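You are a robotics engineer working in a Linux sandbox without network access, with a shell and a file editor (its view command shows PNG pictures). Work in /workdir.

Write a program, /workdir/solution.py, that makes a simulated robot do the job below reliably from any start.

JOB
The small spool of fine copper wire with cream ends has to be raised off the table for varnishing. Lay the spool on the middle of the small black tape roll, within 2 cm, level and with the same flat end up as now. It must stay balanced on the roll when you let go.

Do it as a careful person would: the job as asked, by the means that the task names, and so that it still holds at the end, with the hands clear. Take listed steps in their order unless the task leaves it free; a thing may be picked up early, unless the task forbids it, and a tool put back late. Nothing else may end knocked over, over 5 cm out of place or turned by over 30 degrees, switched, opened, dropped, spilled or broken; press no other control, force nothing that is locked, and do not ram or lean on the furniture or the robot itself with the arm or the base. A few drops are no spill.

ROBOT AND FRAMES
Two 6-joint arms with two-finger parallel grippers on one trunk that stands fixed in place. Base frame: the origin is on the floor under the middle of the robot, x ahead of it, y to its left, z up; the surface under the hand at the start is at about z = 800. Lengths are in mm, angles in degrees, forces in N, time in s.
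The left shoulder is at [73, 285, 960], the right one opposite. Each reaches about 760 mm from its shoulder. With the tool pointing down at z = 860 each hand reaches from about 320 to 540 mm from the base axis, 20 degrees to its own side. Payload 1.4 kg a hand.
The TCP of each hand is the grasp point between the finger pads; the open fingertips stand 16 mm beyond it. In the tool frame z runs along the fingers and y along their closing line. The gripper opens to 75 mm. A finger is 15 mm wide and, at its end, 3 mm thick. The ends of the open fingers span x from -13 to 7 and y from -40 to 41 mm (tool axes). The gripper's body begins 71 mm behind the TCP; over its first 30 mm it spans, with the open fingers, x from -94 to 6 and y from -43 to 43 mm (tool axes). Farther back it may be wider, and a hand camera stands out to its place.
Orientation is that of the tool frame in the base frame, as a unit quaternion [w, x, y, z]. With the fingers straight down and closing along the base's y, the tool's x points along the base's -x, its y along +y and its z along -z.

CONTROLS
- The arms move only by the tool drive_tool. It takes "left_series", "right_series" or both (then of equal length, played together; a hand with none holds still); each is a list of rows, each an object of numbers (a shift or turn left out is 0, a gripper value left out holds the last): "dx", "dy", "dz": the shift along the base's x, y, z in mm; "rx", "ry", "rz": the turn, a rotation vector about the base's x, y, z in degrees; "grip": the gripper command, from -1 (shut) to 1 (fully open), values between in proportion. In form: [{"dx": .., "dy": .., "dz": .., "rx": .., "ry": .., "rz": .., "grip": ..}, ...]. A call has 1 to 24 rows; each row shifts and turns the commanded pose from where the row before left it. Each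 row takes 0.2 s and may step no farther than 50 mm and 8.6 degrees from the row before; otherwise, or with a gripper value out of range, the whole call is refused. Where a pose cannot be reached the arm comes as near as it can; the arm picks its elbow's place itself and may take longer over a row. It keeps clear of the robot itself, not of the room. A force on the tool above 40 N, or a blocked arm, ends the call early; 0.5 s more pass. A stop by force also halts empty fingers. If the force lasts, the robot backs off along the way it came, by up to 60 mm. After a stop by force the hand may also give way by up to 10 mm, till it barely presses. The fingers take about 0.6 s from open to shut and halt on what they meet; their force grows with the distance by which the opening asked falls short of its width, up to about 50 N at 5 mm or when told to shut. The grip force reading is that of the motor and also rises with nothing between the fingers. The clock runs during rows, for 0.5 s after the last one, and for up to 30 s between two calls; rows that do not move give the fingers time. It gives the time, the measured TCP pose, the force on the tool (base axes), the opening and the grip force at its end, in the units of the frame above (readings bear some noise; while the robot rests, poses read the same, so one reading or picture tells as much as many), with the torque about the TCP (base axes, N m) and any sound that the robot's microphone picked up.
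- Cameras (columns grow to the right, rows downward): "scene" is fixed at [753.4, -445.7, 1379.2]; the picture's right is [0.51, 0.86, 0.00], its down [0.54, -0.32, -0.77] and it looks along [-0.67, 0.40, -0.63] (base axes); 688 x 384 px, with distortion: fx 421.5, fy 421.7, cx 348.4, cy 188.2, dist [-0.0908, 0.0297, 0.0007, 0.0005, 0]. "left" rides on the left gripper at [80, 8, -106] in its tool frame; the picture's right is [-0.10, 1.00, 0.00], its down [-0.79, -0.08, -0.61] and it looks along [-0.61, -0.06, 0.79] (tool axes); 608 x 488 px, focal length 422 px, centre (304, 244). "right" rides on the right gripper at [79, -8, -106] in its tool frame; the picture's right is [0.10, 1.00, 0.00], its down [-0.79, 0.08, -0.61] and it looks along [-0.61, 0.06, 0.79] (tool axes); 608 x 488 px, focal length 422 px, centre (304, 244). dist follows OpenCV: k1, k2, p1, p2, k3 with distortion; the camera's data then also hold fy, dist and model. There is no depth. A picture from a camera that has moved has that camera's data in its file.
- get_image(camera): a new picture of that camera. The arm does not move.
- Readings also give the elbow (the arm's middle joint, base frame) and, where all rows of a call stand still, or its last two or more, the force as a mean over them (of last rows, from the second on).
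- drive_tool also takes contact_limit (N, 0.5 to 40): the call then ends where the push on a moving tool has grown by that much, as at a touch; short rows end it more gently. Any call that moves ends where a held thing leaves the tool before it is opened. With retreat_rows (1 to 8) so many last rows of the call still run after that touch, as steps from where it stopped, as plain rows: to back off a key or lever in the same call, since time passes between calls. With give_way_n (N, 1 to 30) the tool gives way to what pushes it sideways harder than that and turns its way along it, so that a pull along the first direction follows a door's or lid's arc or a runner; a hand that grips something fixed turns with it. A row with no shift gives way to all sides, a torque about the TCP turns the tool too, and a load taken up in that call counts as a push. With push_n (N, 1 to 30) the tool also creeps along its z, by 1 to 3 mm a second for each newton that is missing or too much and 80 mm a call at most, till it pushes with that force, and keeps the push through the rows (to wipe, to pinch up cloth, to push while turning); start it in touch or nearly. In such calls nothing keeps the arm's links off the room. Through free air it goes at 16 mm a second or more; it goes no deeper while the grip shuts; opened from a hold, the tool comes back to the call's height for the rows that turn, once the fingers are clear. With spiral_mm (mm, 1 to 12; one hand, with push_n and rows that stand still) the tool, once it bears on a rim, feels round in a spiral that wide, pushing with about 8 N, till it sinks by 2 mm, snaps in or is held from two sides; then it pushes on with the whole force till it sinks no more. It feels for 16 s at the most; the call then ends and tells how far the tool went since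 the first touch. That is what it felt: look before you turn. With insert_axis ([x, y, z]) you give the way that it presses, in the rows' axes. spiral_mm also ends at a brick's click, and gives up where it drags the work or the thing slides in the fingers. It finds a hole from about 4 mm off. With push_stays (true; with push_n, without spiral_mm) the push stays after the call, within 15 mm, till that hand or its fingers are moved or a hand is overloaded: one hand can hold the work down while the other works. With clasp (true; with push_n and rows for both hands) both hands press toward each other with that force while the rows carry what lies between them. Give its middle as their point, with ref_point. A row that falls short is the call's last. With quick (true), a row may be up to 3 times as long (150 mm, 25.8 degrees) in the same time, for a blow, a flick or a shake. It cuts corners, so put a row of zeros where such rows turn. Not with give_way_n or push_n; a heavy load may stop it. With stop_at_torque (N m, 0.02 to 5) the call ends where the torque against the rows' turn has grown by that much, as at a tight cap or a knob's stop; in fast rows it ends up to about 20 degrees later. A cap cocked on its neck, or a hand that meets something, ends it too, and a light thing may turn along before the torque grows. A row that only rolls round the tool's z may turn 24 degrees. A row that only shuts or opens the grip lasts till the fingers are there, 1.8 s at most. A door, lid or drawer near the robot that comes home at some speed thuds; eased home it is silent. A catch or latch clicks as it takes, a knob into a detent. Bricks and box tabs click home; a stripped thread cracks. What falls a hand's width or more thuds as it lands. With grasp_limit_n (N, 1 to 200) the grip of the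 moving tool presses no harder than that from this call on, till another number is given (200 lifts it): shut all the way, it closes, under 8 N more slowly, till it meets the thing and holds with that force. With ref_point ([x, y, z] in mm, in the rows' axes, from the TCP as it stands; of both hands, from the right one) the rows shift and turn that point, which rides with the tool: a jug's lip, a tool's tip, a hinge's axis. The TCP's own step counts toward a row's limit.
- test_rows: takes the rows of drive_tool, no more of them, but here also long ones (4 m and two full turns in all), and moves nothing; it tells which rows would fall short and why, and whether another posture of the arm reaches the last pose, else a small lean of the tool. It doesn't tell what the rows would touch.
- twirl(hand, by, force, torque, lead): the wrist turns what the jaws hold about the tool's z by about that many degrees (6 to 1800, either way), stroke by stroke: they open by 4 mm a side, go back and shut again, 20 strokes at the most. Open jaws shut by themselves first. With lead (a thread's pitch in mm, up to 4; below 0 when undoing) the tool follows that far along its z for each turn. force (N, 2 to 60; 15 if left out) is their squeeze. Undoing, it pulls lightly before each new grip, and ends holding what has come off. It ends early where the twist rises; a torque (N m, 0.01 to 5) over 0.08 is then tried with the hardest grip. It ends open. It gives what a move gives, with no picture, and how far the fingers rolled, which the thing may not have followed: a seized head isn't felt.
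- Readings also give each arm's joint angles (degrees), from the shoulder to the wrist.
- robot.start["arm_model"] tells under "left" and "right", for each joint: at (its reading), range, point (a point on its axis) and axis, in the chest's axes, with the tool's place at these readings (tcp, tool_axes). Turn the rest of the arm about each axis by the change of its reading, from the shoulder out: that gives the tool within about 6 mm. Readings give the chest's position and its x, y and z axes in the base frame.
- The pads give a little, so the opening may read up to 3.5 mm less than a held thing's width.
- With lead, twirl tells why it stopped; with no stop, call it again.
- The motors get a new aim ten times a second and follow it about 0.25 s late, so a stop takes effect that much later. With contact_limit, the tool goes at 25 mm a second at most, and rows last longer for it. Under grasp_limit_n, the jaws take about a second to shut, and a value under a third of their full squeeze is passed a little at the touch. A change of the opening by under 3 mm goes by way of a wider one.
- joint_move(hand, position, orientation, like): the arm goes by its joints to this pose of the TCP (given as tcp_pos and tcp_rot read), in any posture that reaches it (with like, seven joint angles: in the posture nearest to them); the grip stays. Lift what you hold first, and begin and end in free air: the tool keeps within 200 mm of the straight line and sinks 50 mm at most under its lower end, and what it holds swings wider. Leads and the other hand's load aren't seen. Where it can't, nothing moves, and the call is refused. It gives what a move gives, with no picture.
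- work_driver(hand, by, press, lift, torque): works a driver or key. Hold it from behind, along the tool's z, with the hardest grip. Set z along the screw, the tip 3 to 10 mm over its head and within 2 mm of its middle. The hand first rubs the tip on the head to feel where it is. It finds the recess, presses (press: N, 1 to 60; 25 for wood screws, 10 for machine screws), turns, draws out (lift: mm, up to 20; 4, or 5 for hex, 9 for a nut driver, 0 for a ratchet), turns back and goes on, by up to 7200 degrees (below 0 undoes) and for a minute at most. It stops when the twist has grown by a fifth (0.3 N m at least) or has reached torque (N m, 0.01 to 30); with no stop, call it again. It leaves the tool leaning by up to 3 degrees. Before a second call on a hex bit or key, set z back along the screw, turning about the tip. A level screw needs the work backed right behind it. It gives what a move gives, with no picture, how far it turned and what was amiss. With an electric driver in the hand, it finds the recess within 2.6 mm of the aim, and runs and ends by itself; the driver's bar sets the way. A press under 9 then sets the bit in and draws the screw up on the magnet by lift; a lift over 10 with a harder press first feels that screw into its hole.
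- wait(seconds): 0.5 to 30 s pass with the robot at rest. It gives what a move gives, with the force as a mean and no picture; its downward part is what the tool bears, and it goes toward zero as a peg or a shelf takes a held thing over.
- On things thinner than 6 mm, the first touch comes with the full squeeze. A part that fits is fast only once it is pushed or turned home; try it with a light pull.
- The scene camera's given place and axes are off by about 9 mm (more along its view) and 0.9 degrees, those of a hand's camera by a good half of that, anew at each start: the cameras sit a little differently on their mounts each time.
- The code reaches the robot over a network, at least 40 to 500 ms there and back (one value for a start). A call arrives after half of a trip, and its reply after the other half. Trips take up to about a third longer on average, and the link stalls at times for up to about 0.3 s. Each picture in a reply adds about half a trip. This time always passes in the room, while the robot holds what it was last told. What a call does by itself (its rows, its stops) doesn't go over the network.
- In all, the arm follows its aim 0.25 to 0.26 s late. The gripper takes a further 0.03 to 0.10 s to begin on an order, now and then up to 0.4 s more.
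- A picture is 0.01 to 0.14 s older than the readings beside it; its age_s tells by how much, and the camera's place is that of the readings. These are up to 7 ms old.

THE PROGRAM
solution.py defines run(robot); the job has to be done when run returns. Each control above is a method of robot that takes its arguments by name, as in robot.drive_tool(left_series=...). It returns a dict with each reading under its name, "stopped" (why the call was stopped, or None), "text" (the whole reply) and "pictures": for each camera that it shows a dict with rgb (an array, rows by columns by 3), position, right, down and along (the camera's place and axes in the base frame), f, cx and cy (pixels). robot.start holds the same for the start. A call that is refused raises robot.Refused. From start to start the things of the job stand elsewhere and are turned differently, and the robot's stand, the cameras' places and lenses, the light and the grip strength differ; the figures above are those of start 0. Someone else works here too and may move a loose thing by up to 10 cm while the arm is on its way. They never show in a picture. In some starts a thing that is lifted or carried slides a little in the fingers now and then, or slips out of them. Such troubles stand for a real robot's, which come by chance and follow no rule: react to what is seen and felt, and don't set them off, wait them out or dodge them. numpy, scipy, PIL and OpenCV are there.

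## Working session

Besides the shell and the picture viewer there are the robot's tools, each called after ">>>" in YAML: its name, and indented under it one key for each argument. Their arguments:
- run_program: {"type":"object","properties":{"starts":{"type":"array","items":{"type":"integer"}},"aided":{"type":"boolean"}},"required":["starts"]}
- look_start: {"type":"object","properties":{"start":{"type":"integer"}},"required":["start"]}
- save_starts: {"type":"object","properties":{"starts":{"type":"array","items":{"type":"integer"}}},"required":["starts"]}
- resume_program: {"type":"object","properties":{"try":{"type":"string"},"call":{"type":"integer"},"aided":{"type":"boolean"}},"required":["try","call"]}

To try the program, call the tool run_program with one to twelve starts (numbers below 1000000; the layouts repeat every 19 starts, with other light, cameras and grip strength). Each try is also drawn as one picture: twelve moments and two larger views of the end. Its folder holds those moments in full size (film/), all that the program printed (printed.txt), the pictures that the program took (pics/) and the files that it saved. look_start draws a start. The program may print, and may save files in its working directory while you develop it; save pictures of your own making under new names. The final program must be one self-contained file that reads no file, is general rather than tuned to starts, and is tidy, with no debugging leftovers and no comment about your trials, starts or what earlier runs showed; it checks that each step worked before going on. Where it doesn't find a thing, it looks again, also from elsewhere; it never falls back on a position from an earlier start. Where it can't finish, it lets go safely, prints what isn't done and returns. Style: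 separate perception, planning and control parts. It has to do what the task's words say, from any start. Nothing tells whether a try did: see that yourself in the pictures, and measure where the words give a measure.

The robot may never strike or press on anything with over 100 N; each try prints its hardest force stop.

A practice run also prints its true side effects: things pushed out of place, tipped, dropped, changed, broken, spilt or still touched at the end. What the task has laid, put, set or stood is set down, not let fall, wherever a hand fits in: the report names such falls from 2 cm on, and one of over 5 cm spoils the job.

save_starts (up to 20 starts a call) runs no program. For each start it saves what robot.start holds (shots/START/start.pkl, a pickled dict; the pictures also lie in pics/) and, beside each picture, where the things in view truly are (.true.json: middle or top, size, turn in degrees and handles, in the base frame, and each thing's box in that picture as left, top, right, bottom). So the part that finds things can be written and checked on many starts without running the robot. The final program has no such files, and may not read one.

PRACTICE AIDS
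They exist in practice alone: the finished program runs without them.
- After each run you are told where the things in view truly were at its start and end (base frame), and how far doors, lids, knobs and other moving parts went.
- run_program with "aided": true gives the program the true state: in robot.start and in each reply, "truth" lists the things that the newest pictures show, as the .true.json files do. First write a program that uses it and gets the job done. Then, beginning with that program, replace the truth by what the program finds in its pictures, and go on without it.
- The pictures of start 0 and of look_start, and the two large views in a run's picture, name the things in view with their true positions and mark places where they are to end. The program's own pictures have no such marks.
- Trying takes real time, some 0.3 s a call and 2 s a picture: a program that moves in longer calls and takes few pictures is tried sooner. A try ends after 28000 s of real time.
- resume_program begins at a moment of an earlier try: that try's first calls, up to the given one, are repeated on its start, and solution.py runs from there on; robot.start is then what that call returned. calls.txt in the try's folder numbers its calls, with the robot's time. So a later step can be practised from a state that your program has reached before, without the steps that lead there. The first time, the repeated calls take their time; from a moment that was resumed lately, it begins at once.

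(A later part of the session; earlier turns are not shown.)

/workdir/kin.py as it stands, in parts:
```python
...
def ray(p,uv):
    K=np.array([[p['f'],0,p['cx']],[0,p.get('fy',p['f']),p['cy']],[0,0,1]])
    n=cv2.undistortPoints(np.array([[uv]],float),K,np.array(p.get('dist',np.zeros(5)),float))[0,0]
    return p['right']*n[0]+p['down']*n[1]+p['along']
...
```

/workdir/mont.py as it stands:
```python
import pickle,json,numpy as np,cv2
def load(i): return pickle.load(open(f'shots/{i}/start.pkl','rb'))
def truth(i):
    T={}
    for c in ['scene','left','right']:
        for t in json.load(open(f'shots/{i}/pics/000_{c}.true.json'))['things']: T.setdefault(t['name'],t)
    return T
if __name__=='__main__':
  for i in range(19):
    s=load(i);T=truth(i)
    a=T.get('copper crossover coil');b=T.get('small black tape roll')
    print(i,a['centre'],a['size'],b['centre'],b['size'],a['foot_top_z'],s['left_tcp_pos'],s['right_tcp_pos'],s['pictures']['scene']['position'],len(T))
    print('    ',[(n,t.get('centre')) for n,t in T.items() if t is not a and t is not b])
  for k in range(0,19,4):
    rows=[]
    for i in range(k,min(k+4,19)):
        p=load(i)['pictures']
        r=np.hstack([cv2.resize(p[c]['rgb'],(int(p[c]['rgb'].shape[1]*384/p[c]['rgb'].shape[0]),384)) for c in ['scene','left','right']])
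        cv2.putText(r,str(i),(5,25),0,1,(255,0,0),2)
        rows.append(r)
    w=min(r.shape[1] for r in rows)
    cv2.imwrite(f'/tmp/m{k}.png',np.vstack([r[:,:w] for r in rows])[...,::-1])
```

>>> run_program:
  starts: [0]
  aided: true

```text
start 0: the program ran to its end; ended at 20 s after 23 calls; force stops 0; side effects: none; picture: runs/002_start0/film.png
truly, at the start (base frame, mm): copper crossover coil middle [328.0, -32.0, 813.0], turned -174.0 degrees; small black tape roll middle [443.0, -229.0, 807.0], turned -95.0 degrees; blue tape roll middle [350.0, -312.0, 818.0], turned -90.0 degrees; maple glue block middle [520.0, 50.0, 816.0], turned 0.0 degrees; short walnut brace middle [550.0, -270.0, 815.0], turned -74.0 degrees; bamboo glue block middle [560.0, -25.0, 816.0], turned -62.0 degrees; sanding block middle [545.0, -150.0, 815.0], turned -114.0 degrees; blue shop rag middle [601.0, -443.0, 801.0]; green trigger clamp release button middle [637.0, 181.0, 814.0], slid to -0.0 (shut 0.0, open 5.0); glue dish middle [680.0, 50.0, 817.0], turned -90.0 degrees
truly, at the end (base frame, mm): copper crossover coil middle [328.0, -32.0, 813.0], turned -174.0 degrees; small black tape roll middle [443.0, -229.0, 807.0], turned -95.0 degrees; maple glue block middle [520.0, 50.0, 816.0], turned 0.0 degrees; bamboo glue block middle [560.0, -25.0, 816.0], turned -62.0 degrees; sanding block middle [545.0, -150.0, 815.0], turned -114.0 degrees; blue tape roll middle [350.0, -312.0, 818.0], turned -90.0 degrees; short walnut brace middle [550.0, -270.0, 815.0], turned -74.0 degrees; glue dish middle [680.0, 50.0, 817.0], turned -90.0 degrees; green trigger clamp release button middle [637.0, 181.0, 814.0], slid to -0.0 (shut 0.0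, open 5.0); bamboo panel middle [695.0, -135.0, 809.0], turned -90.0 degrees; green trigger clamp jaw middle [632.0, 243.0, 814.0], slid to 120.0 (shut 0.0, open 150.0); sponge middle [525.0, 478.0, 816.0]; green trigger clamp trigger middle [684.0, 201.0, 813.0], turned to -0.0 degrees (shut 0.0, open 22.0); green trigger clamp middle [585.0, 290.0, 817.0], turned -90.0 degrees
truly, parts that move: green trigger clamp release button slides from 0 (shut) to 5 (open) mm: -0 at the start, -0 to -0 on the way, -0 at the end; green trigger clamp jaw slides from 0 (shut) to 150 (open) mm: 120 at the start, 120 to 120 on the way, 120 at the end; green trigger clamp trigger turns from 0 (shut) to 22 (open) degrees: -0 at the start, -0 to -0 on the way, -0 at the end
6] w 75.0 0.0 None [] ([328.0, -32.0, 813.0], 0)
dx-2 t 11.9 cmd [328. -32. 933.] err [ 1. -1. -3.] [-0.3  0.6  0. ] F [3.4, 3.4, 0.7] w 75.0 0.0 None [] ([328.0, -32.0, 813.0], 0)
dy3 t 12.6 cmd [328. -29. 933.] err [-1.2 -2.  -3.2] [-0.4  0.6  0. ] F [-2.8, -3.7, -1.3] w 75.0 0.0 None [] ([328.0, -32.0, 813.0], 0)
dy3 t 13.4 cmd [328. -26. 933.] err [-0.4 -1.7 -0.2] [0.2 0.2 0. ] F [-2.9, -3.2, -1.3] w 75.0 0.1 None [] ([328.0, -32.0, 813.0], 0)
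dy3 t 14.2 cmd [328. -23. 933.] err [ 0.4 -1.2  2.3] [ 0.4 -0.2  0.1] F [-4.5, -4.6, -1.9] w 75.0 0.0 None [] ([328.0, -32.0, 813.0], 0)
dy-3 t 14.9 cmd [328. -26. 933.] err [1.  0.8 2.2] [ 0.4 -0.2  0. ] F [3.5, 3.5, 2.8] w 75.0 0.1 None [] ([328.0, -32.0, 813.0], 0)
dy-3 t 15.7 cmd [328. -29. 933.] err [-0.6  1.  -1.1] [0.  0.3 0. ] F [4.7, 6.5, 2.1] w 75.0 0.1 None [] ([328.0, -32.0, 813.0], 0)
dy-3 t 16.4 cmd [328. -32. 933.] err [-1.8  0.9 -4.8] [-0.4  0.7  0. ] F [4.2, 4.7, 0.9] w 75.0 0.0 None [] ([328.0, -32.0, 813.0], 0)
down t 17.2 cmd [328. -32. 903.] err [-0.8  2.   0.7] [0.2 0.2 0.1] F [4.0, 5.1, 1.8] w 75.0 0.1 None [] ([328.0, -32.0, 813.0], 0)
down t 17.9 cmd [328. -32. 873.] err [-0.1  3.2  6.2] [ 0.8 -0.4  0.2] F [0.6, 3.5, 2.9] w 75.0 0.0 None [] ([328.0, -32.0, 813.0], 0)
down t 18.7 cmd [328. -32. 853.] err [-1.   2.8  5.1] [ 0.4 -0.2  0.2] F [-0.3, 0.3, 3.1] w 75.0 0.1 None [] ([328.0, -32.0, 813.0], 0)
l ['stopped', 'text', 'taken', 'truth', 'pictures'] {'name': 'copper crossover coil', 'centre': [328.0, -32.0, 813.0], 'size': [54.0, 54.0, 26.0], 'yaw': -174.0, 'tilt': 0, 'foot_top_z': [800.0, 826.0]}
wait t 20.4 cmd [328. -32. 853.] err [-0.8  2.8  5.1] [ 0.6 -0.2  0. ] F [1.2, 0.4, 1.1] w 75.0 0.1 None [] ([328.0, -32.0, 813.0], 0)
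t: 20.4
left_tcp_pos: [222.1, 239.8, 979.7]
left_tcp_rot: [0.006, 0.0, 1.0, 0.003]
left_contact_force: [1.2, -0.6, 0.8]
left_mean force: [1.6, -1.24, 0.94]
left_moment: [0.01, -0.06, 0.05]
left_gripper_width: 74.9
left_grasp_force: 0.1
left_joint angles: [16.7, -13.1, 0.0, 116.1, 76.4, 90.6, 16.7]
left_elbow: [19.8, 311.0, 1218.8]
right_tcp_pos: [327.2, -29.2, 858.1]
right_tcp_rot: [0.004, -0.383, 0.924, 0.004]
right_contact_force: [1.2, 0.4, 1.1]
right_mean force: [-0.35, 0.52, 1.51]
right_moment: [0.03, 0.05, -0.05]
right_gripper_width: 75.0
right_grasp_force: 0.1
right_joint angles: [45.3, 37.3, 0.0, 82.9, 59.3, 89.8, 0.2]
right_elbow: [186.1, -172.7, 1173.8]
chest position: [-0.0, -0.2, 960.1]
chest axes: [[1.0, 0.0, 0.0], [0.0, 1.0, 0.0], [0.0, 0.0, 1.0]]
```

```bash
cd /workdir; ls runs/002_start0 runs/002_start0/*/; head -c 5500 runs/002_start0/printed.txt; cat runs/002_start0/calls.txt | head -8
```

```text
runs/002_start0:
calls.txt
film
film.png
log.pkl
pics
printed.txt
solution.py

runs/002_start0/film/:
00_0s.png
01_0s.png
02_6s.png
03_6s.png
04_6s.png
05_11s.png
06_11s.png
07_16s.png
08_16s.png
09_16s.png
10_20s.png
11_20s.png

runs/002_start0/pics/:
000_left.json
000_left.png
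000_right.json
000_right.png
000_scene.json
000_scene.png
003_right.json
003_right.png
025_right.json
025_right.png
<class 'list'>
park t 2.2 cmd [220. 240. 980.] err [ 2.7 -0.2 -0.1] [ 0.5 -0.5  0.1] F [2.8, -1.7, 1.8] w 74.9 0.1 None [] ([328.0, -32.0, 813.0], 0)
t: 2.2
left_tcp_pos: [222.7, 239.8, 979.9]
left_tcp_rot: [0.007, 0.001, 1.0, 0.004]
left_contact_force: [2.8, -1.7, 1.8]
left_moment: [0.05, -0.03, 0.05]
left_gripper_width: 74.9
left_grasp_force: 0.1
left_joint angles: [16.8, -13.1, 0.0, 116.0, 76.4, 90.6, 16.7]
left_elbow: [19.8, 311.0, 1218.8]
right_tcp_pos: [266.8, -289.3, 981.6]
right_tcp_rot: [-0.001, 0.001, 1.0, 0.003]
right_contact_force: [-0.9, -0.3, -0.1]
right_moment: [0.03, 0.04, 0.0]
right_gripper_width: 75.0
right_grasp_force: 0.0
right_joint angles: [2.2, -4.5, 0.0, 108.6, 76.0, 89.7, 2.3]
right_elbow: [62.0, -300.6, 1221.3]
left joints allow a turn about the tool's z of: [150.0, -110.0]
chest position: [-0.0, -0.2, 960.1]
chest axes: [[1.0, 0.0, 0.0], [0.0, 1.0, 0.0], [0.0, 0.0, 1.0]]
over t 4.6 cmd [328. -32. 933.] err [-0.5 -1.9  2.1] [ 0.4 -0.2 -0.3] F [-6.1, -6.3, -2.4] w 75.0 0.1 None [] ([328.0, -32.0, 813.0], 0)
l ['stopped', 'text', 'taken', 'truth', 'pictures'] {'name': 'copper crossover coil', 'centre': [328.0, -32.0, 813.0], 'size': [54.0, 54.0, 26.0], 'yaw': -174.0, 'tilt': 0, 'foot_top_z': [800.0, 826.0]}
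still t 5.8 cmd [328. -32. 933.] err [-0.4 -1.6  2.2] [ 0.4 -0.2 -0.3] F [-2.8, -4.0, -1.2] w 75.0 0.0 None [] ([328.0, -32.0, 813.0], 0)
dx2 t 6.6 cmd [330. -32. 933.] err [-1.1 -0.4  1.9] [ 0.4 -0.2 -0.3] F [-4.5, -4.0, -2.4] w 75.0 0.1 None [] ([328.0, -32.0, 813.0], 0)
dx2 t 7.3 cmd [332. -32. 933.] err [-1.  -0.7  1.7] [ 0.4 -0.2 -0.2] F [-6.0, -5.4, -1.6] w 75.0 0.0 None [] ([328.0, -32.0, 813.0], 0)
dx2 t 8.1 cmd [334. -32. 933.] err [-1.4  0.7  1.4] [ 0.4 -0.2 -0.1] F [-4.7, -3.9, -2.9] w 75.0 0.1 None [] ([328.0, -32.0, 813.0], 0)
dx2 t 8.9 cmd [336. -32. 933.] err [-1.9  0.6  2.4] [ 0.4 -0.2  0. ] F [-3.3, -3.0, 0.4] w 75.0 0.0 None [] ([328.0, -32.0, 813.0], 0)
dx-2 t 9.6 cmd [334. -32. 933.] err [-0.3  1.   2.5] [ 0.4 -0.2  0.1] F [0.6, 0.1, 1.0] w 75.0 0.0 None [] ([328.0, -32.0, 813.0], 0)
dx-2 t 10.4 cmd [332. -32. 933.] err [0.4 0.7 1.4] [ 0.3 -0.   0.1] F [3.0, 1.5, 1.4] w 75.0 0.0 None [] ([328.0, -32.0, 813.0], 0)
dx-2 t 11.1 cmd [330. -32. 933.] err [ 0.3 -0.4 -0.3] [0.  0.3 0. ] F [3.2, 2.1, 1.6] w 75.0 0.0 None [] ([328.0, -32.0, 813.0], 0)
dx-2 t 11.9 cmd [328. -32. 933.] err [ 1. -1. -3.] [-0.3  0.6  0. ] F [3.4, 3.4, 0.7] w 75.0 0.0 None [] ([328.0, -32.0, 813.0], 0)
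dy3 t 12.6 cmd [328. -29. 933.] err [-1.2 -2.  -3.2] [-0.4  0.6  0. ] F [-2.8, -3.7, -1.3] w 75.0 0.0 None [] ([328.0, -32.0, 813.0], 0)
dy3 t 13.4 cmd [328. -26. 933.] err [-0.4 -1.7 -0.2] [0.2 0.2 0. ] F [-2.9, -3.2, -1.3] w 75.0 0.1 None [] ([328.0, -32.0, 813.0], 0)
dy3 t 14.2 cmd [328. -23. 933.] err [ 0.4 -1.2  2.3] [ 0.4 -0.2  0.1] F [-4.5, -4.6, -1.9] w 75.0 0.0 None [] ([328.0, -32.0, 813.0], 0)
dy-3 t 14.9 cmd [328. -26. 933.] err [1.  0.8 2.2] [ 0.4 -0.2  0. ] F [3.5, 3.5, 2.8] w 75.0 0.1 None [] ([328.0, -32.0, 813.0], 0)
dy-3 t 15.7 cmd [328. -29. 933.] err [-0.6  1.  -1.1] [0.  0.3 0. ] F [4.7, 6.5, 2.1] w 75.0 0.1 None [] ([328.0, -32.0, 813.0], 0)
dy-3 t 16.4 cmd [328. -32. 933.] err [-1.8  0.9 -4.8] [-0.4  0.7  0. ] F [4.2, 4.7, 0.9] w 75.0 0.0 None [] ([328.0, -32.0, 813.0], 0)
down t 17.2 cmd [328. -32. 903.] err [-0.8  2.   0.7] [0.2 0.2 0.1] F [4.0, 5.1, 1.8] w 75.0 0.1 None [] ([328.0, -32.0, 813.0], 0)
down t 17.9 cmd [328. -32. 873.] err [-0.1  3.2  6.2] [ 0.8 -0.4  0.2] F [0.6, 3.5, 2.9] w 75.0 0.0 None [] ([328.0, -32.0, 813.0], 0)
down t 18.7 cmd [328. -32. 853.] err [-1.   2.8  5.1] [ 0.4 -0.2  0.2] F [-0.3, 0.3, 3.1] w 75.0 0.1 None [] ([328.0, -32.0, 813.0], 0)
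l ['stopped', 'text', 'taken', 'truth', 'pictures'] {'name': 'copper crossover coil', 'centre': [328.0, -32.0, 813.0], 'size': [54.0, 54.0, 26.0], 'yaw': -174.0, 'tilt': 0, 'foot_top_z': [800.0, 826.0]}
wait t 20.4 cmd [328. -32. 853.] err [-0.8  2.8  5.1] [ 0.6 -0.2  0. ] F [1.2, 0.4, 1.1] w 75.0 0.1 None [] ([328.0, -32.0, 813.0], 0)
t: 20.4
left_tcp_pos: [222.1, 239.8, 979.7]
left_tcp_rot: [0.006, 0.0, 1.0, 0.003]
left_contact_force: [1.2, -0.6, 0.8]
left_mean force: [1.6, -1.24, 0.94]
left_moment: [0.01, -0.06, 0.05]
left_gripper_width: 74.9
left_grasp_force: 0.1
left_joint angles: [16.7, -13.1, 0.0, 116.1, 76.4, 90.6, 16.7]
left_elbow: [19.8, 311.0, 1218.8]
right_tcp_pos: [327.2, -29.2, 858.1]
right_tcp_rot: [0.004, -0.383, 0.924, 0.004]
right_contact_force: [1.2, 0.4, 1.1]
right_mean force: [-0.35, 0.52, 1.51]
right_moment: [0.03, 0.05, -0.05]
right_gripper_width: 75.0
right_grasp_force: 0.1
right_joint angles: [45.3, 37.3, 0.0, 82.9, 59.3, 89.8, 0.2]
right_elbow: [186.1, -172.7, 1173.8]
chest position: [-0.0, -0.2, 960.1]
chest axes: [[1.0, 0.0, 0.0], [0.0, 1.0, 0.0], [0.0, 0.0, 1.0]]
1 2.2 s drive_tool
2 4.6 s drive_tool
3 4.6 s get_image
4 5.8 s drive_tool
5 6.6 s drive_tool
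6 7.3 s drive_tool
7 8.1 s drive_tool
8 8.9 s drive_tool
```

View /workdir/runs/002_start0/film.png

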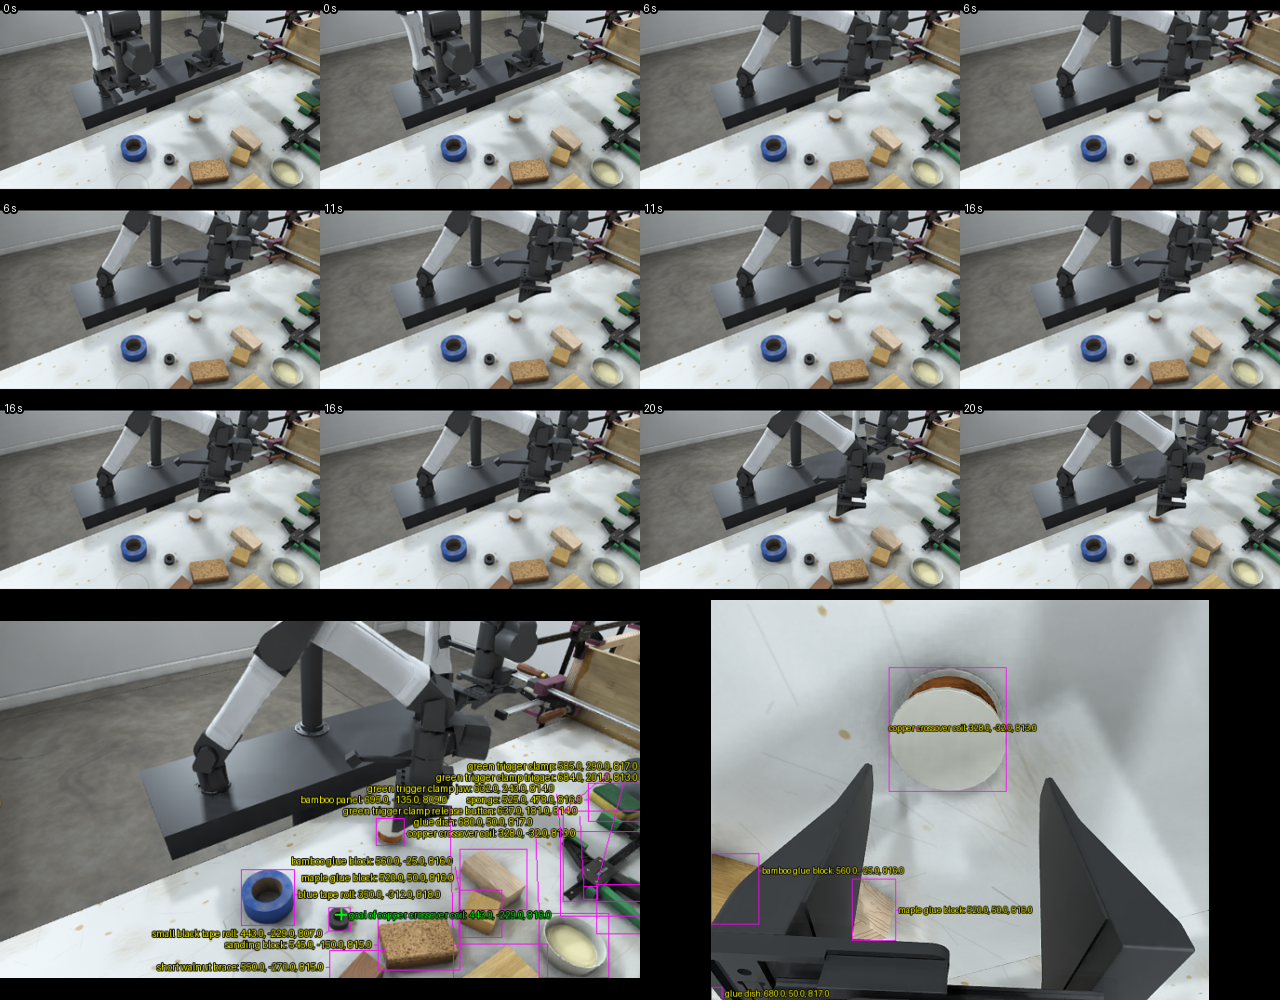

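```bash
cd /workdir; python3 -c "
import cv2,numpy as np
a=cv2.imread('runs/002_start0/pics/025_right.png');b=cv2.imread('shots/8/pics/000_left.png');c=cv2.imread('shots/1/pics/000_right.png')
A=cv2.resize(a[50:270,170:430],None,fx=3,fy=3,interpolation=cv2.INTER_CUBIC)
B=cv2.resize(b[10:120,30:140],None,fx=3,fy=3,interpolation=cv2.INTER_CUBIC)
C=cv2.resize(c[95:205,330:440],None,fx=3,fy=3,interpolation=cv2.INTER_CUBIC)
g=lambda x:(255*(x/255.)**0.6).astype('uint8')
cv2.imwrite('/tmp/a.png',np.hstack([A,np.vstack([g(B),g(C)])]))
"
```

```text
(no output)
```

View /tmp/a.png

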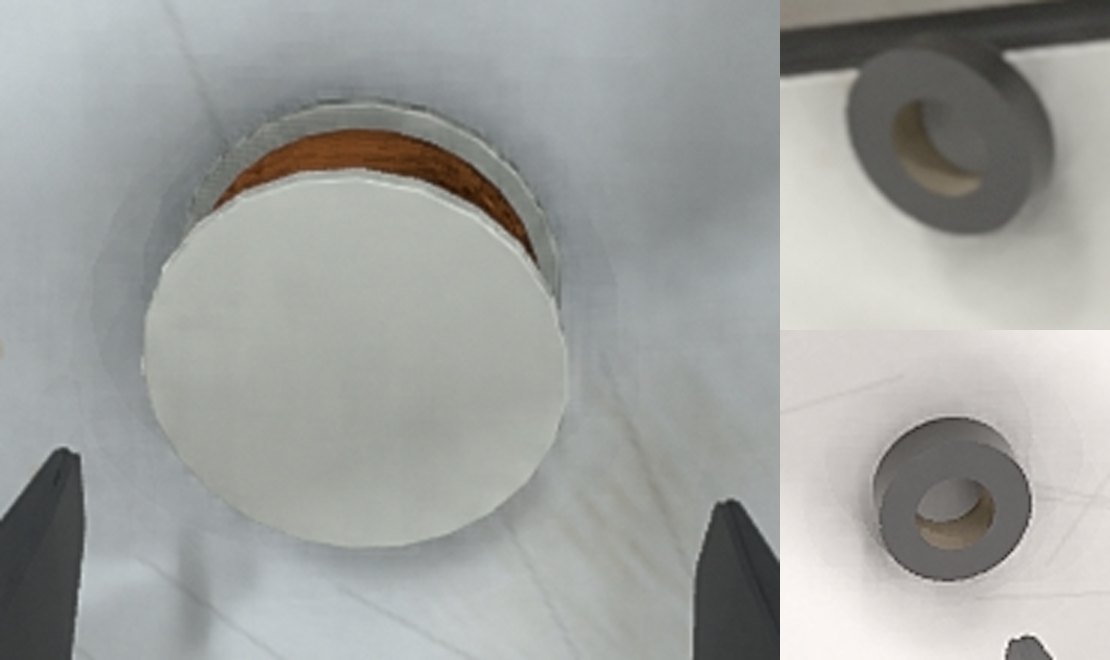

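>>> save_starts:
  starts: [19,20,21,22,23,24,25,26,27,28,29,30,31,32,33,34,35,36,37,38]

```text
shots/19: start.pkl, pics/000_scene.true.json, pics/000_right.true.json, pics/000_left.true.json
shots/20: start.pkl, pics/000_scene.true.json, pics/000_right.true.json, pics/000_left.true.json
shots/21: start.pkl, pics/000_scene.true.json, pics/000_right.true.json, pics/000_left.true.json
shots/22: start.pkl, pics/000_scene.true.json, pics/000_right.true.json, pics/000_left.true.json
shots/23: start.pkl, pics/000_scene.true.json, pics/000_right.true.json, pics/000_left.true.json
shots/24: start.pkl, pics/000_scene.true.json, pics/000_right.true.json, pics/000_left.true.json
shots/25: start.pkl, pics/000_scene.true.json, pics/000_right.true.json, pics/000_left.true.json
shots/26: start.pkl, pics/000_scene.true.json, pics/000_right.true.json, pics/000_left.true.json
shots/27: start.pkl, pics/000_scene.true.json, pics/000_right.true.json, pics/000_left.true.json
shots/28: start.pkl, pics/000_scene.true.json, pics/000_right.true.json, pics/000_left.true.json
shots/29: start.pkl, pics/000_scene.true.json, pics/000_right.true.json, pics/000_left.true.json
shots/30: start.pkl, pics/000_scene.true.json, pics/000_right.true.json, pics/000_left.true.json
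shots/31: start.pkl, pics/000_scene.true.json, pics/000_right.true.json, pics/000_left.true.json
shots/32: start.pkl, pics/000_scene.true.json, pics/000_right.true.json, pics/000_left.true.json
shots/33: start.pkl, pics/000_scene.true.json, pics/000_right.true.json, pics/000_left.true.json
shots/34: start.pkl, pics/000_scene.true.json, pics/000_right.true.json, pics/000_left.true.json
shots/35: start.pkl, pics/000_scene.true.json, pics/000_right.true.json, pics/000_left.true.json
shots/36: start.pkl, pics/000_scene.true.json, pics/000_right.true.json, pics/000_left.true.json
shots/37: start.pkl, pics/000_scene.true.json, pics/000_right.true.json, pics/000_left.true.json
shots/38: start.pkl, pics/000_scene.true.json, pics/000_right.true.json, pics/000_left.true.json
```

>>> save_starts:
  starts: [39,40,41,42,43,44,45,46,47,48,49,50,51,52,53,54,55,56,57,58]

```text
shots/39: start.pkl, pics/000_scene.true.json, pics/000_right.true.json, pics/000_left.true.json
shots/40: start.pkl, pics/000_scene.true.json, pics/000_right.true.json, pics/000_left.true.json
shots/41: start.pkl, pics/000_scene.true.json, pics/000_right.true.json, pics/000_left.true.json
shots/42: start.pkl, pics/000_scene.true.json, pics/000_right.true.json, pics/000_left.true.json
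shots/43: start.pkl, pics/000_scene.true.json, pics/000_right.true.json, pics/000_left.true.json
shots/44: start.pkl, pics/000_scene.true.json, pics/000_right.true.json, pics/000_left.true.json
shots/45: start.pkl, pics/000_scene.true.json, pics/000_right.true.json, pics/000_left.true.json
shots/46: start.pkl, pics/000_scene.true.json, pics/000_right.true.json, pics/000_left.true.json
shots/47: start.pkl, pics/000_scene.true.json, pics/000_right.true.json, pics/000_left.true.json
shots/48: start.pkl, pics/000_scene.true.json, pics/000_right.true.json, pics/000_left.true.json
shots/49: start.pkl, pics/000_scene.true.json, pics/000_right.true.json, pics/000_left.true.json
shots/50: start.pkl, pics/000_scene.true.json, pics/000_right.true.json, pics/000_left.true.json
shots/51: start.pkl, pics/000_scene.true.json, pics/000_right.true.json, pics/000_left.true.json
shots/52: start.pkl, pics/000_scene.true.json, pics/000_right.true.json, pics/000_left.true.json
shots/53: start.pkl, pics/000_scene.true.json, pics/000_right.true.json, pics/000_left.true.json
shots/54: start.pkl, pics/000_scene.true.json, pics/000_right.true.json, pics/000_left.true.json
shots/55: start.pkl, pics/000_scene.true.json, pics/000_right.true.json, pics/000_left.true.json
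shots/56: start.pkl, pics/000_scene.true.json, pics/000_right.true.json, pics/000_left.true.json
shots/57: start.pkl, pics/000_scene.true.json, pics/000_right.true.json, pics/000_left.true.json
shots/58: start.pkl, pics/000_scene.true.json, pics/000_right.true.json, pics/000_left.true.json
```

>>> save_starts:
  starts: [59,60,61,62,63,64,65,66,67,68,69,70,71,72,73,74,75,76,77,78]

```text
shots/59: start.pkl, pics/000_scene.true.json, pics/000_right.true.json, pics/000_left.true.json
shots/60: start.pkl, pics/000_scene.true.json, pics/000_right.true.json, pics/000_left.true.json
shots/61: start.pkl, pics/000_scene.true.json, pics/000_right.true.json, pics/000_left.true.json
shots/62: start.pkl, pics/000_scene.true.json, pics/000_right.true.json, pics/000_left.true.json
shots/63: start.pkl, pics/000_scene.true.json, pics/000_right.true.json, pics/000_left.true.json
shots/64: start.pkl, pics/000_scene.true.json, pics/000_right.true.json, pics/000_left.true.json
shots/65: start.pkl, pics/000_scene.true.json, pics/000_right.true.json, pics/000_left.true.json
shots/66: start.pkl, pics/000_scene.true.json, pics/000_right.true.json, pics/000_left.true.json
shots/67: start.pkl, pics/000_scene.true.json, pics/000_right.true.json, pics/000_left.true.json
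shots/68: start.pkl, pics/000_scene.true.json, pics/000_right.true.json, pics/000_left.true.json
shots/69: start.pkl, pics/000_scene.true.json, pics/000_right.true.json, pics/000_left.true.json
shots/70: start.pkl, pics/000_scene.true.json, pics/000_right.true.json, pics/000_left.true.json
shots/71: start.pkl, pics/000_scene.true.json, pics/000_right.true.json, pics/000_left.true.json
shots/72: start.pkl, pics/000_scene.true.json, pics/000_right.true.json, pics/000_left.true.json
shots/73: start.pkl, pics/000_scene.true.json, pics/000_right.true.json, pics/000_left.true.json
shots/74: start.pkl, pics/000_scene.true.json, pics/000_right.true.json, pics/000_left.true.json
shots/75: start.pkl, pics/000_scene.true.json, pics/000_right.true.json, pics/000_left.true.json
shots/76: start.pkl, pics/000_scene.true.json, pics/000_right.true.json, pics/000_left.true.json
shots/77: start.pkl, pics/000_scene.true.json, pics/000_right.true.json, pics/000_left.true.json
shots/78: start.pkl, pics/000_scene.true.json, pics/000_right.true.json, pics/000_left.true.json
```

```bash
cd /workdir; cat > crops.py <<'E'
from mont import *
def proj(p,X):
    d=np.asarray(X,float)-p['position'];x=d@p['right']/(d@p['along']);y=d@p['down']/(d@p['along'])
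    k=p.get('dist',np.zeros(5));r=x*x+y*y;g=1+k[0]*r+k[1]*r*r
    return np.array([x*g*p['f']+p['cx'],y*g*p['f']+p['cy']])
if __name__=='__main__':
  tiles=[]
  for i in range(76):
    s=load(i);T=truth(i);p=s['pictures']['scene']
    t=[]
    for n in ('copper crossover coil','small black tape roll'):
        u=proj(p,T[n]['centre'])
        c=cv2.getRectSubPix(p['rgb'],(56,56),(float(u[0]),float(u[1])))
        t.append(cv2.resize(c,(90,90),interpolation=cv2.INTER_CUBIC))
    t=np.hstack(t);cv2.putText(t,str(i),(2,12),0,.4,(255,0,0),1);tiles.append(t)
  tiles+=[tiles[0]*0]*4
  cv2.imwrite('/tmp/a.png',np.vstack([np.hstack(tiles[k:k+8]) for k in range(0,80,8)])[...,::-1])
  for i in (0,19,38,57,7,26,45,64,11,30,49,68,17,36,55,74):
    s=load(i);T=truth(i);print(i,T['copper crossover coil']['centre'],T['small black tape roll']['centre'],s['left_tcp_pos'],s['right_tcp_pos'],s['pictures']['scene']['position'],s['pictures']['left']['f'])
E
python3 crops.py
```

```text
0 [328.0, -32.0, 813.0] [443.0, -229.0, 807.0] [273.2, 12.6, 983.5] [266.8, -289.3, 981.6] [ 753.4 -445.7 1379.2] 421.6
19 [328.0, -32.0, 813.0] [443.0, -229.0, 807.0] [271.7, -0.7, 984.0] [303.3, -320.8, 981.9] [ 583.2  313.2 1435.8] 421.6
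38 [328.0, -32.0, 813.0] [443.0, -229.0, 807.0] [272.9, 11.1, 983.5] [296.7, -258.8, 1034.0] [ 7.0970e+02 -5.0000e-01  1.5234e+03] 421.6
57 [328.0, -32.0, 813.0] [443.0, -229.0, 807.0] [270.4, 38.1, 982.9] [297.5, -313.7, 982.1] [ 796.4  165.5 1359.1] 421.6
7 [409.0, 365.0, 813.0] [497.0, 217.0, 807.0] [90.0, 641.2, 986.6] [271.8, 6.1, 983.0] [1017.5  460.1 1356.5] 421.6
26 [409.0, 365.0, 813.0] [497.0, 217.0, 807.0] [90.3, 644.0, 985.9] [398.2, -302.2, 884.5] [ 950.   258.8 1668.6] 421.6
45 [409.0, 365.0, 813.0] [497.0, 217.0, 807.0] [255.9, 352.0, 981.7] [272.5, 19.5, 982.4] [ 876.4  220.8 1396.3] 421.6
64 [409.0, 365.0, 813.0] [497.0, 217.0, 807.0] [88.8, 644.7, 985.6] [273.4, 4.0, 983.2] [ 630.4 -247.6 1466.9] 421.6
11 [501.0, 182.0, 813.0] [622.0, -114.0, 807.0] [189.7, 517.7, 986.8] [312.5, -117.7, 982.4] [  80.8 -282.1 1599.4] 421.6
30 [501.0, 182.0, 813.0] [622.0, -114.0, 807.0] [189.2, 517.1, 987.1] [250.7, -109.4, 1025.9] [1066.8  461.1 1459.6] 421.6
49 [501.0, 182.0, 813.0] [622.0, -114.0, 807.0] [187.8, 514.5, 1021.2] [260.6, -79.3, 982.7] [ 822.7  685.7 1537.4] 421.6
68 [501.0, 182.0, 813.0] [622.0, -114.0, 807.0] [191.2, 516.2, 985.9] [310.9, -118.0, 982.8] [  74.1  672.2 1586.7] 421.6
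17 [439.0, 187.0, 813.0] [548.0, -160.0, 807.0] [320.4, 530.3, 983.9] [309.5, -122.6, 982.5] [ 749.8  831.  1389. ] 421.6
36 [439.0, 187.0, 813.0] [548.0, -160.0, 807.0] [321.5, 532.0, 984.0] [258.8, -88.6, 1011.0] [ 917.1 -200.8 1535.3] 421.6
55 [439.0, 187.0, 813.0] [548.0, -160.0, 807.0] [320.5, 530.5, 983.8] [304.0, -135.7, 982.6] [ 997.3 -351.2 1874.2] 421.6
74 [439.0, 187.0, 813.0] [548.0, -160.0, 807.0] [321.0, 531.1, 983.9] [300.6, -143.2, 1024.5] [ 638.2 -347.6 1609.7] 421.6
```

View /tmp/a.png

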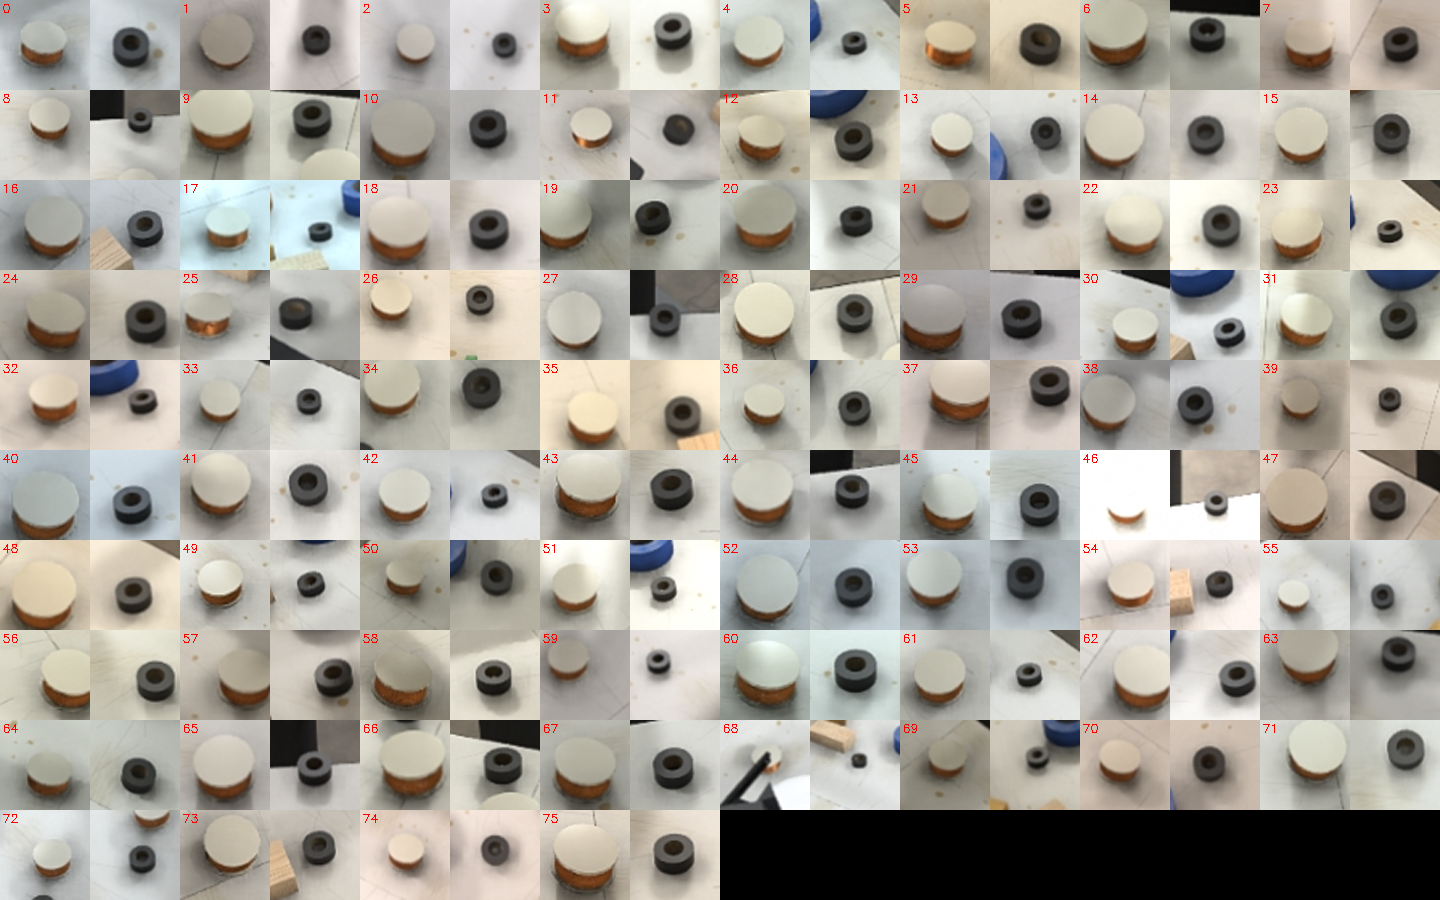

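```bash
cd /workdir; cat > tips.py <<'E'
from mont import *
from scipy.spatial.transform import Rotation as Rot
def q2r(q): return Rot.from_quat([q[1],q[2],q[3],q[0]]).as_matrix()
P=[]
for h in ('left','right'):
  out=[];mount=[]
  for i in range(79):
    s=load(i);p=s['pictures'][h]
    R=q2r(s[h+'_tcp_rot']);t=np.array(s[h+'_tcp_pos'])
    A=np.array([p['right'],p['down'],p['along']])@R;c=R.T@(p['position']-t)
    mount.append(np.r_[c,A.ravel()]);P.append(np.r_[t,h=='left'])
    g=p['rgb'].astype(float).mean(2);w=np.percentile(g,80)
    m=(g<0.55*w)&(p['rgb'].max(2).astype(int)-p['rgb'].min(2)<30)
    m=cv2.morphologyEx(m.astype('uint8'),cv2.MORPH_OPEN,np.ones((3,3)))
    m[:140]=0
    tips=[]
    for x0,x1 in((140,260),(370,480)):
        sub=m[:300,x0:x1];n,l,st,_=cv2.connectedComponentsWithStats(sub)
        ks=[k for k in range(1,n) if st[k,1]+st[k,3]==300]
        if not ks: break
        k=max(ks,key=lambda k:st[k,4]);y=st[k,1];xs=np.nonzero(l[y+2]==k)[0]
        wd=(l[min(y+20,299)]==k).sum()
        if y<=140 or len(xs)>12 or not 10<wd<30: break
        tips.append((xs.mean()+x0,y))
    if len(tips)<2: continue
    r=[]
    for (u,v) in tips:
        d=A.T@np.array([(u-304)/p['f'],(v-244)/p['f'],1]);r+=list((c+d*(16-c[2])/d[2])[:2])
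    out.append(r+list(np.ravel(tips)))
  out=np.array(out);print(h,len(out),np.median(out,0).round(1),out.mean(0).round(1),out.std(0).round(1));print(np.mean(mount,0).round(3),np.std(mount,0).round(3))
P=np.array(P)
for k in (0,1): print(P[P[:,3]==k].min(0),P[P[:,3]==k].max(0))
print(P[(P[:,2]<970)|(abs(P[:,1])>380)].round(0).tolist())
ims=[]
for i,h,b in((0,'left',(150,170)),(0,'left',(370,160)),(10,'right',(140,150)),(10,'right',(370,160))):
    x=load(i)['pictures'][h]['rgb'][b[1]:b[1]+100,b[0]:b[0]+80]
    ims.append(cv2.resize((255*(x/255.)**.55).astype('uint8'),None,fx=4,fy=4,interpolation=cv2.INTER_CUBIC))
cv2.imwrite('/tmp/a.png',np.hstack(ims)[...,::-1])
from kin import ray
p=load(8)['pictures']['scene']
for z in (880,890,900):
  print(z,[ (p['position']+ray(p,uv)*(z-p['position'][2])/ray(p,uv)[2]).round(0).tolist() for uv in((151,180),(497,161),(207,157))])
E
python3 tips.py
```

```text
left 54 [  3.6 -40.7   3.5  39.8 187.5 210.5 420.  191. ] [  3.3 -39.6   2.8  39.6 189.6 210.9 420.3 192.8] [ 3.3  3.5  5.5  3.7  9.6  8.3 10.6 12.9]
[ 7.94770e+01  7.77800e+00 -1.06646e+02 -9.70000e-02  9.95000e-01
  0.00000e+00 -7.87000e-01 -7.70000e-02 -6.12000e-01 -6.09000e-01
 -6.00000e-02  7.91000e-01] [0.305 0.243 0.327 0.001 0.    0.001 0.001 0.001 0.001 0.001 0.001 0.001]
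right 42 [  4.2 -39.5   3.9  38.9 187.2 189.5 418.  209.5] [  4.3 -39.9   4.1  39.1 186.8 189.  418.  208.7] [ 3.9  3.6  3.8  3.  11.   9.9  7.7  9.5]
[ 7.94760e+01 -7.78000e+00 -1.06706e+02  9.70000e-02  9.95000e-01
 -0.00000e+00 -7.87000e-01  7.70000e-02 -6.12000e-01 -6.09000e-01
  6.00000e-02  7.91000e-01] [0.731 0.611 0.157 0.001 0.    0.001 0.001 0.001 0.001 0.001 0.001 0.001]
[ 250.7 -320.8  884.5    0. ] [ 398.2   40.3 1034.     0. ]
[ 8.880e+01 -7.000e-01  9.796e+02  1.000e+00] [3.5860e+02 6.4470e+02 1.0315e+03 1.0000e+00]
[[284.0, 431.0, 980.0, 1.0], [295.0, 409.0, 982.0, 1.0], [90.0, 641.0, 987.0, 1.0], [190.0, 518.0, 987.0, 1.0], [281.0, 441.0, 982.0, 1.0], [320.0, 530.0, 984.0, 1.0], [251.0, 477.0, 981.0, 1.0], [295.0, 408.0, 982.0, 1.0], [90.0, 644.0, 986.0, 1.0], [189.0, 517.0, 987.0, 1.0], [278.0, 438.0, 980.0, 1.0], [237.0, 490.0, 981.0, 1.0], [322.0, 532.0, 984.0, 1.0], [293.0, 382.0, 982.0, 1.0], [297.0, 410.0, 981.0, 1.0], [188.0, 514.0, 1021.0, 1.0], [278.0, 438.0, 981.0, 1.0], [236.0, 490.0, 981.0, 1.0], [320.0, 530.0, 984.0, 1.0], [277.0, 569.0, 984.0, 1.0], [294.0, 409.0, 982.0, 1.0], [89.0, 645.0, 986.0, 1.0], [191.0, 516.0, 986.0, 1.0], [278.0, 437.0, 980.0, 1.0], [321.0, 531.0, 984.0, 1.0], [251.0, 477.0, 981.0, 1.0], [398.0, -302.0, 884.0, 0.0]]
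880 [[148.0, -417.0, 880.0], [159.0, 442.0, 880.0], [71.0, -290.0, 880.0]]
890 [[160.0, -412.0, 890.0], [170.0, 436.0, 890.0], [84.0, -287.0, 890.0]]
900 [[172.0, -407.0, 900.0], [182.0, 429.0, 900.0], [97.0, -283.0, 900.0]]
```

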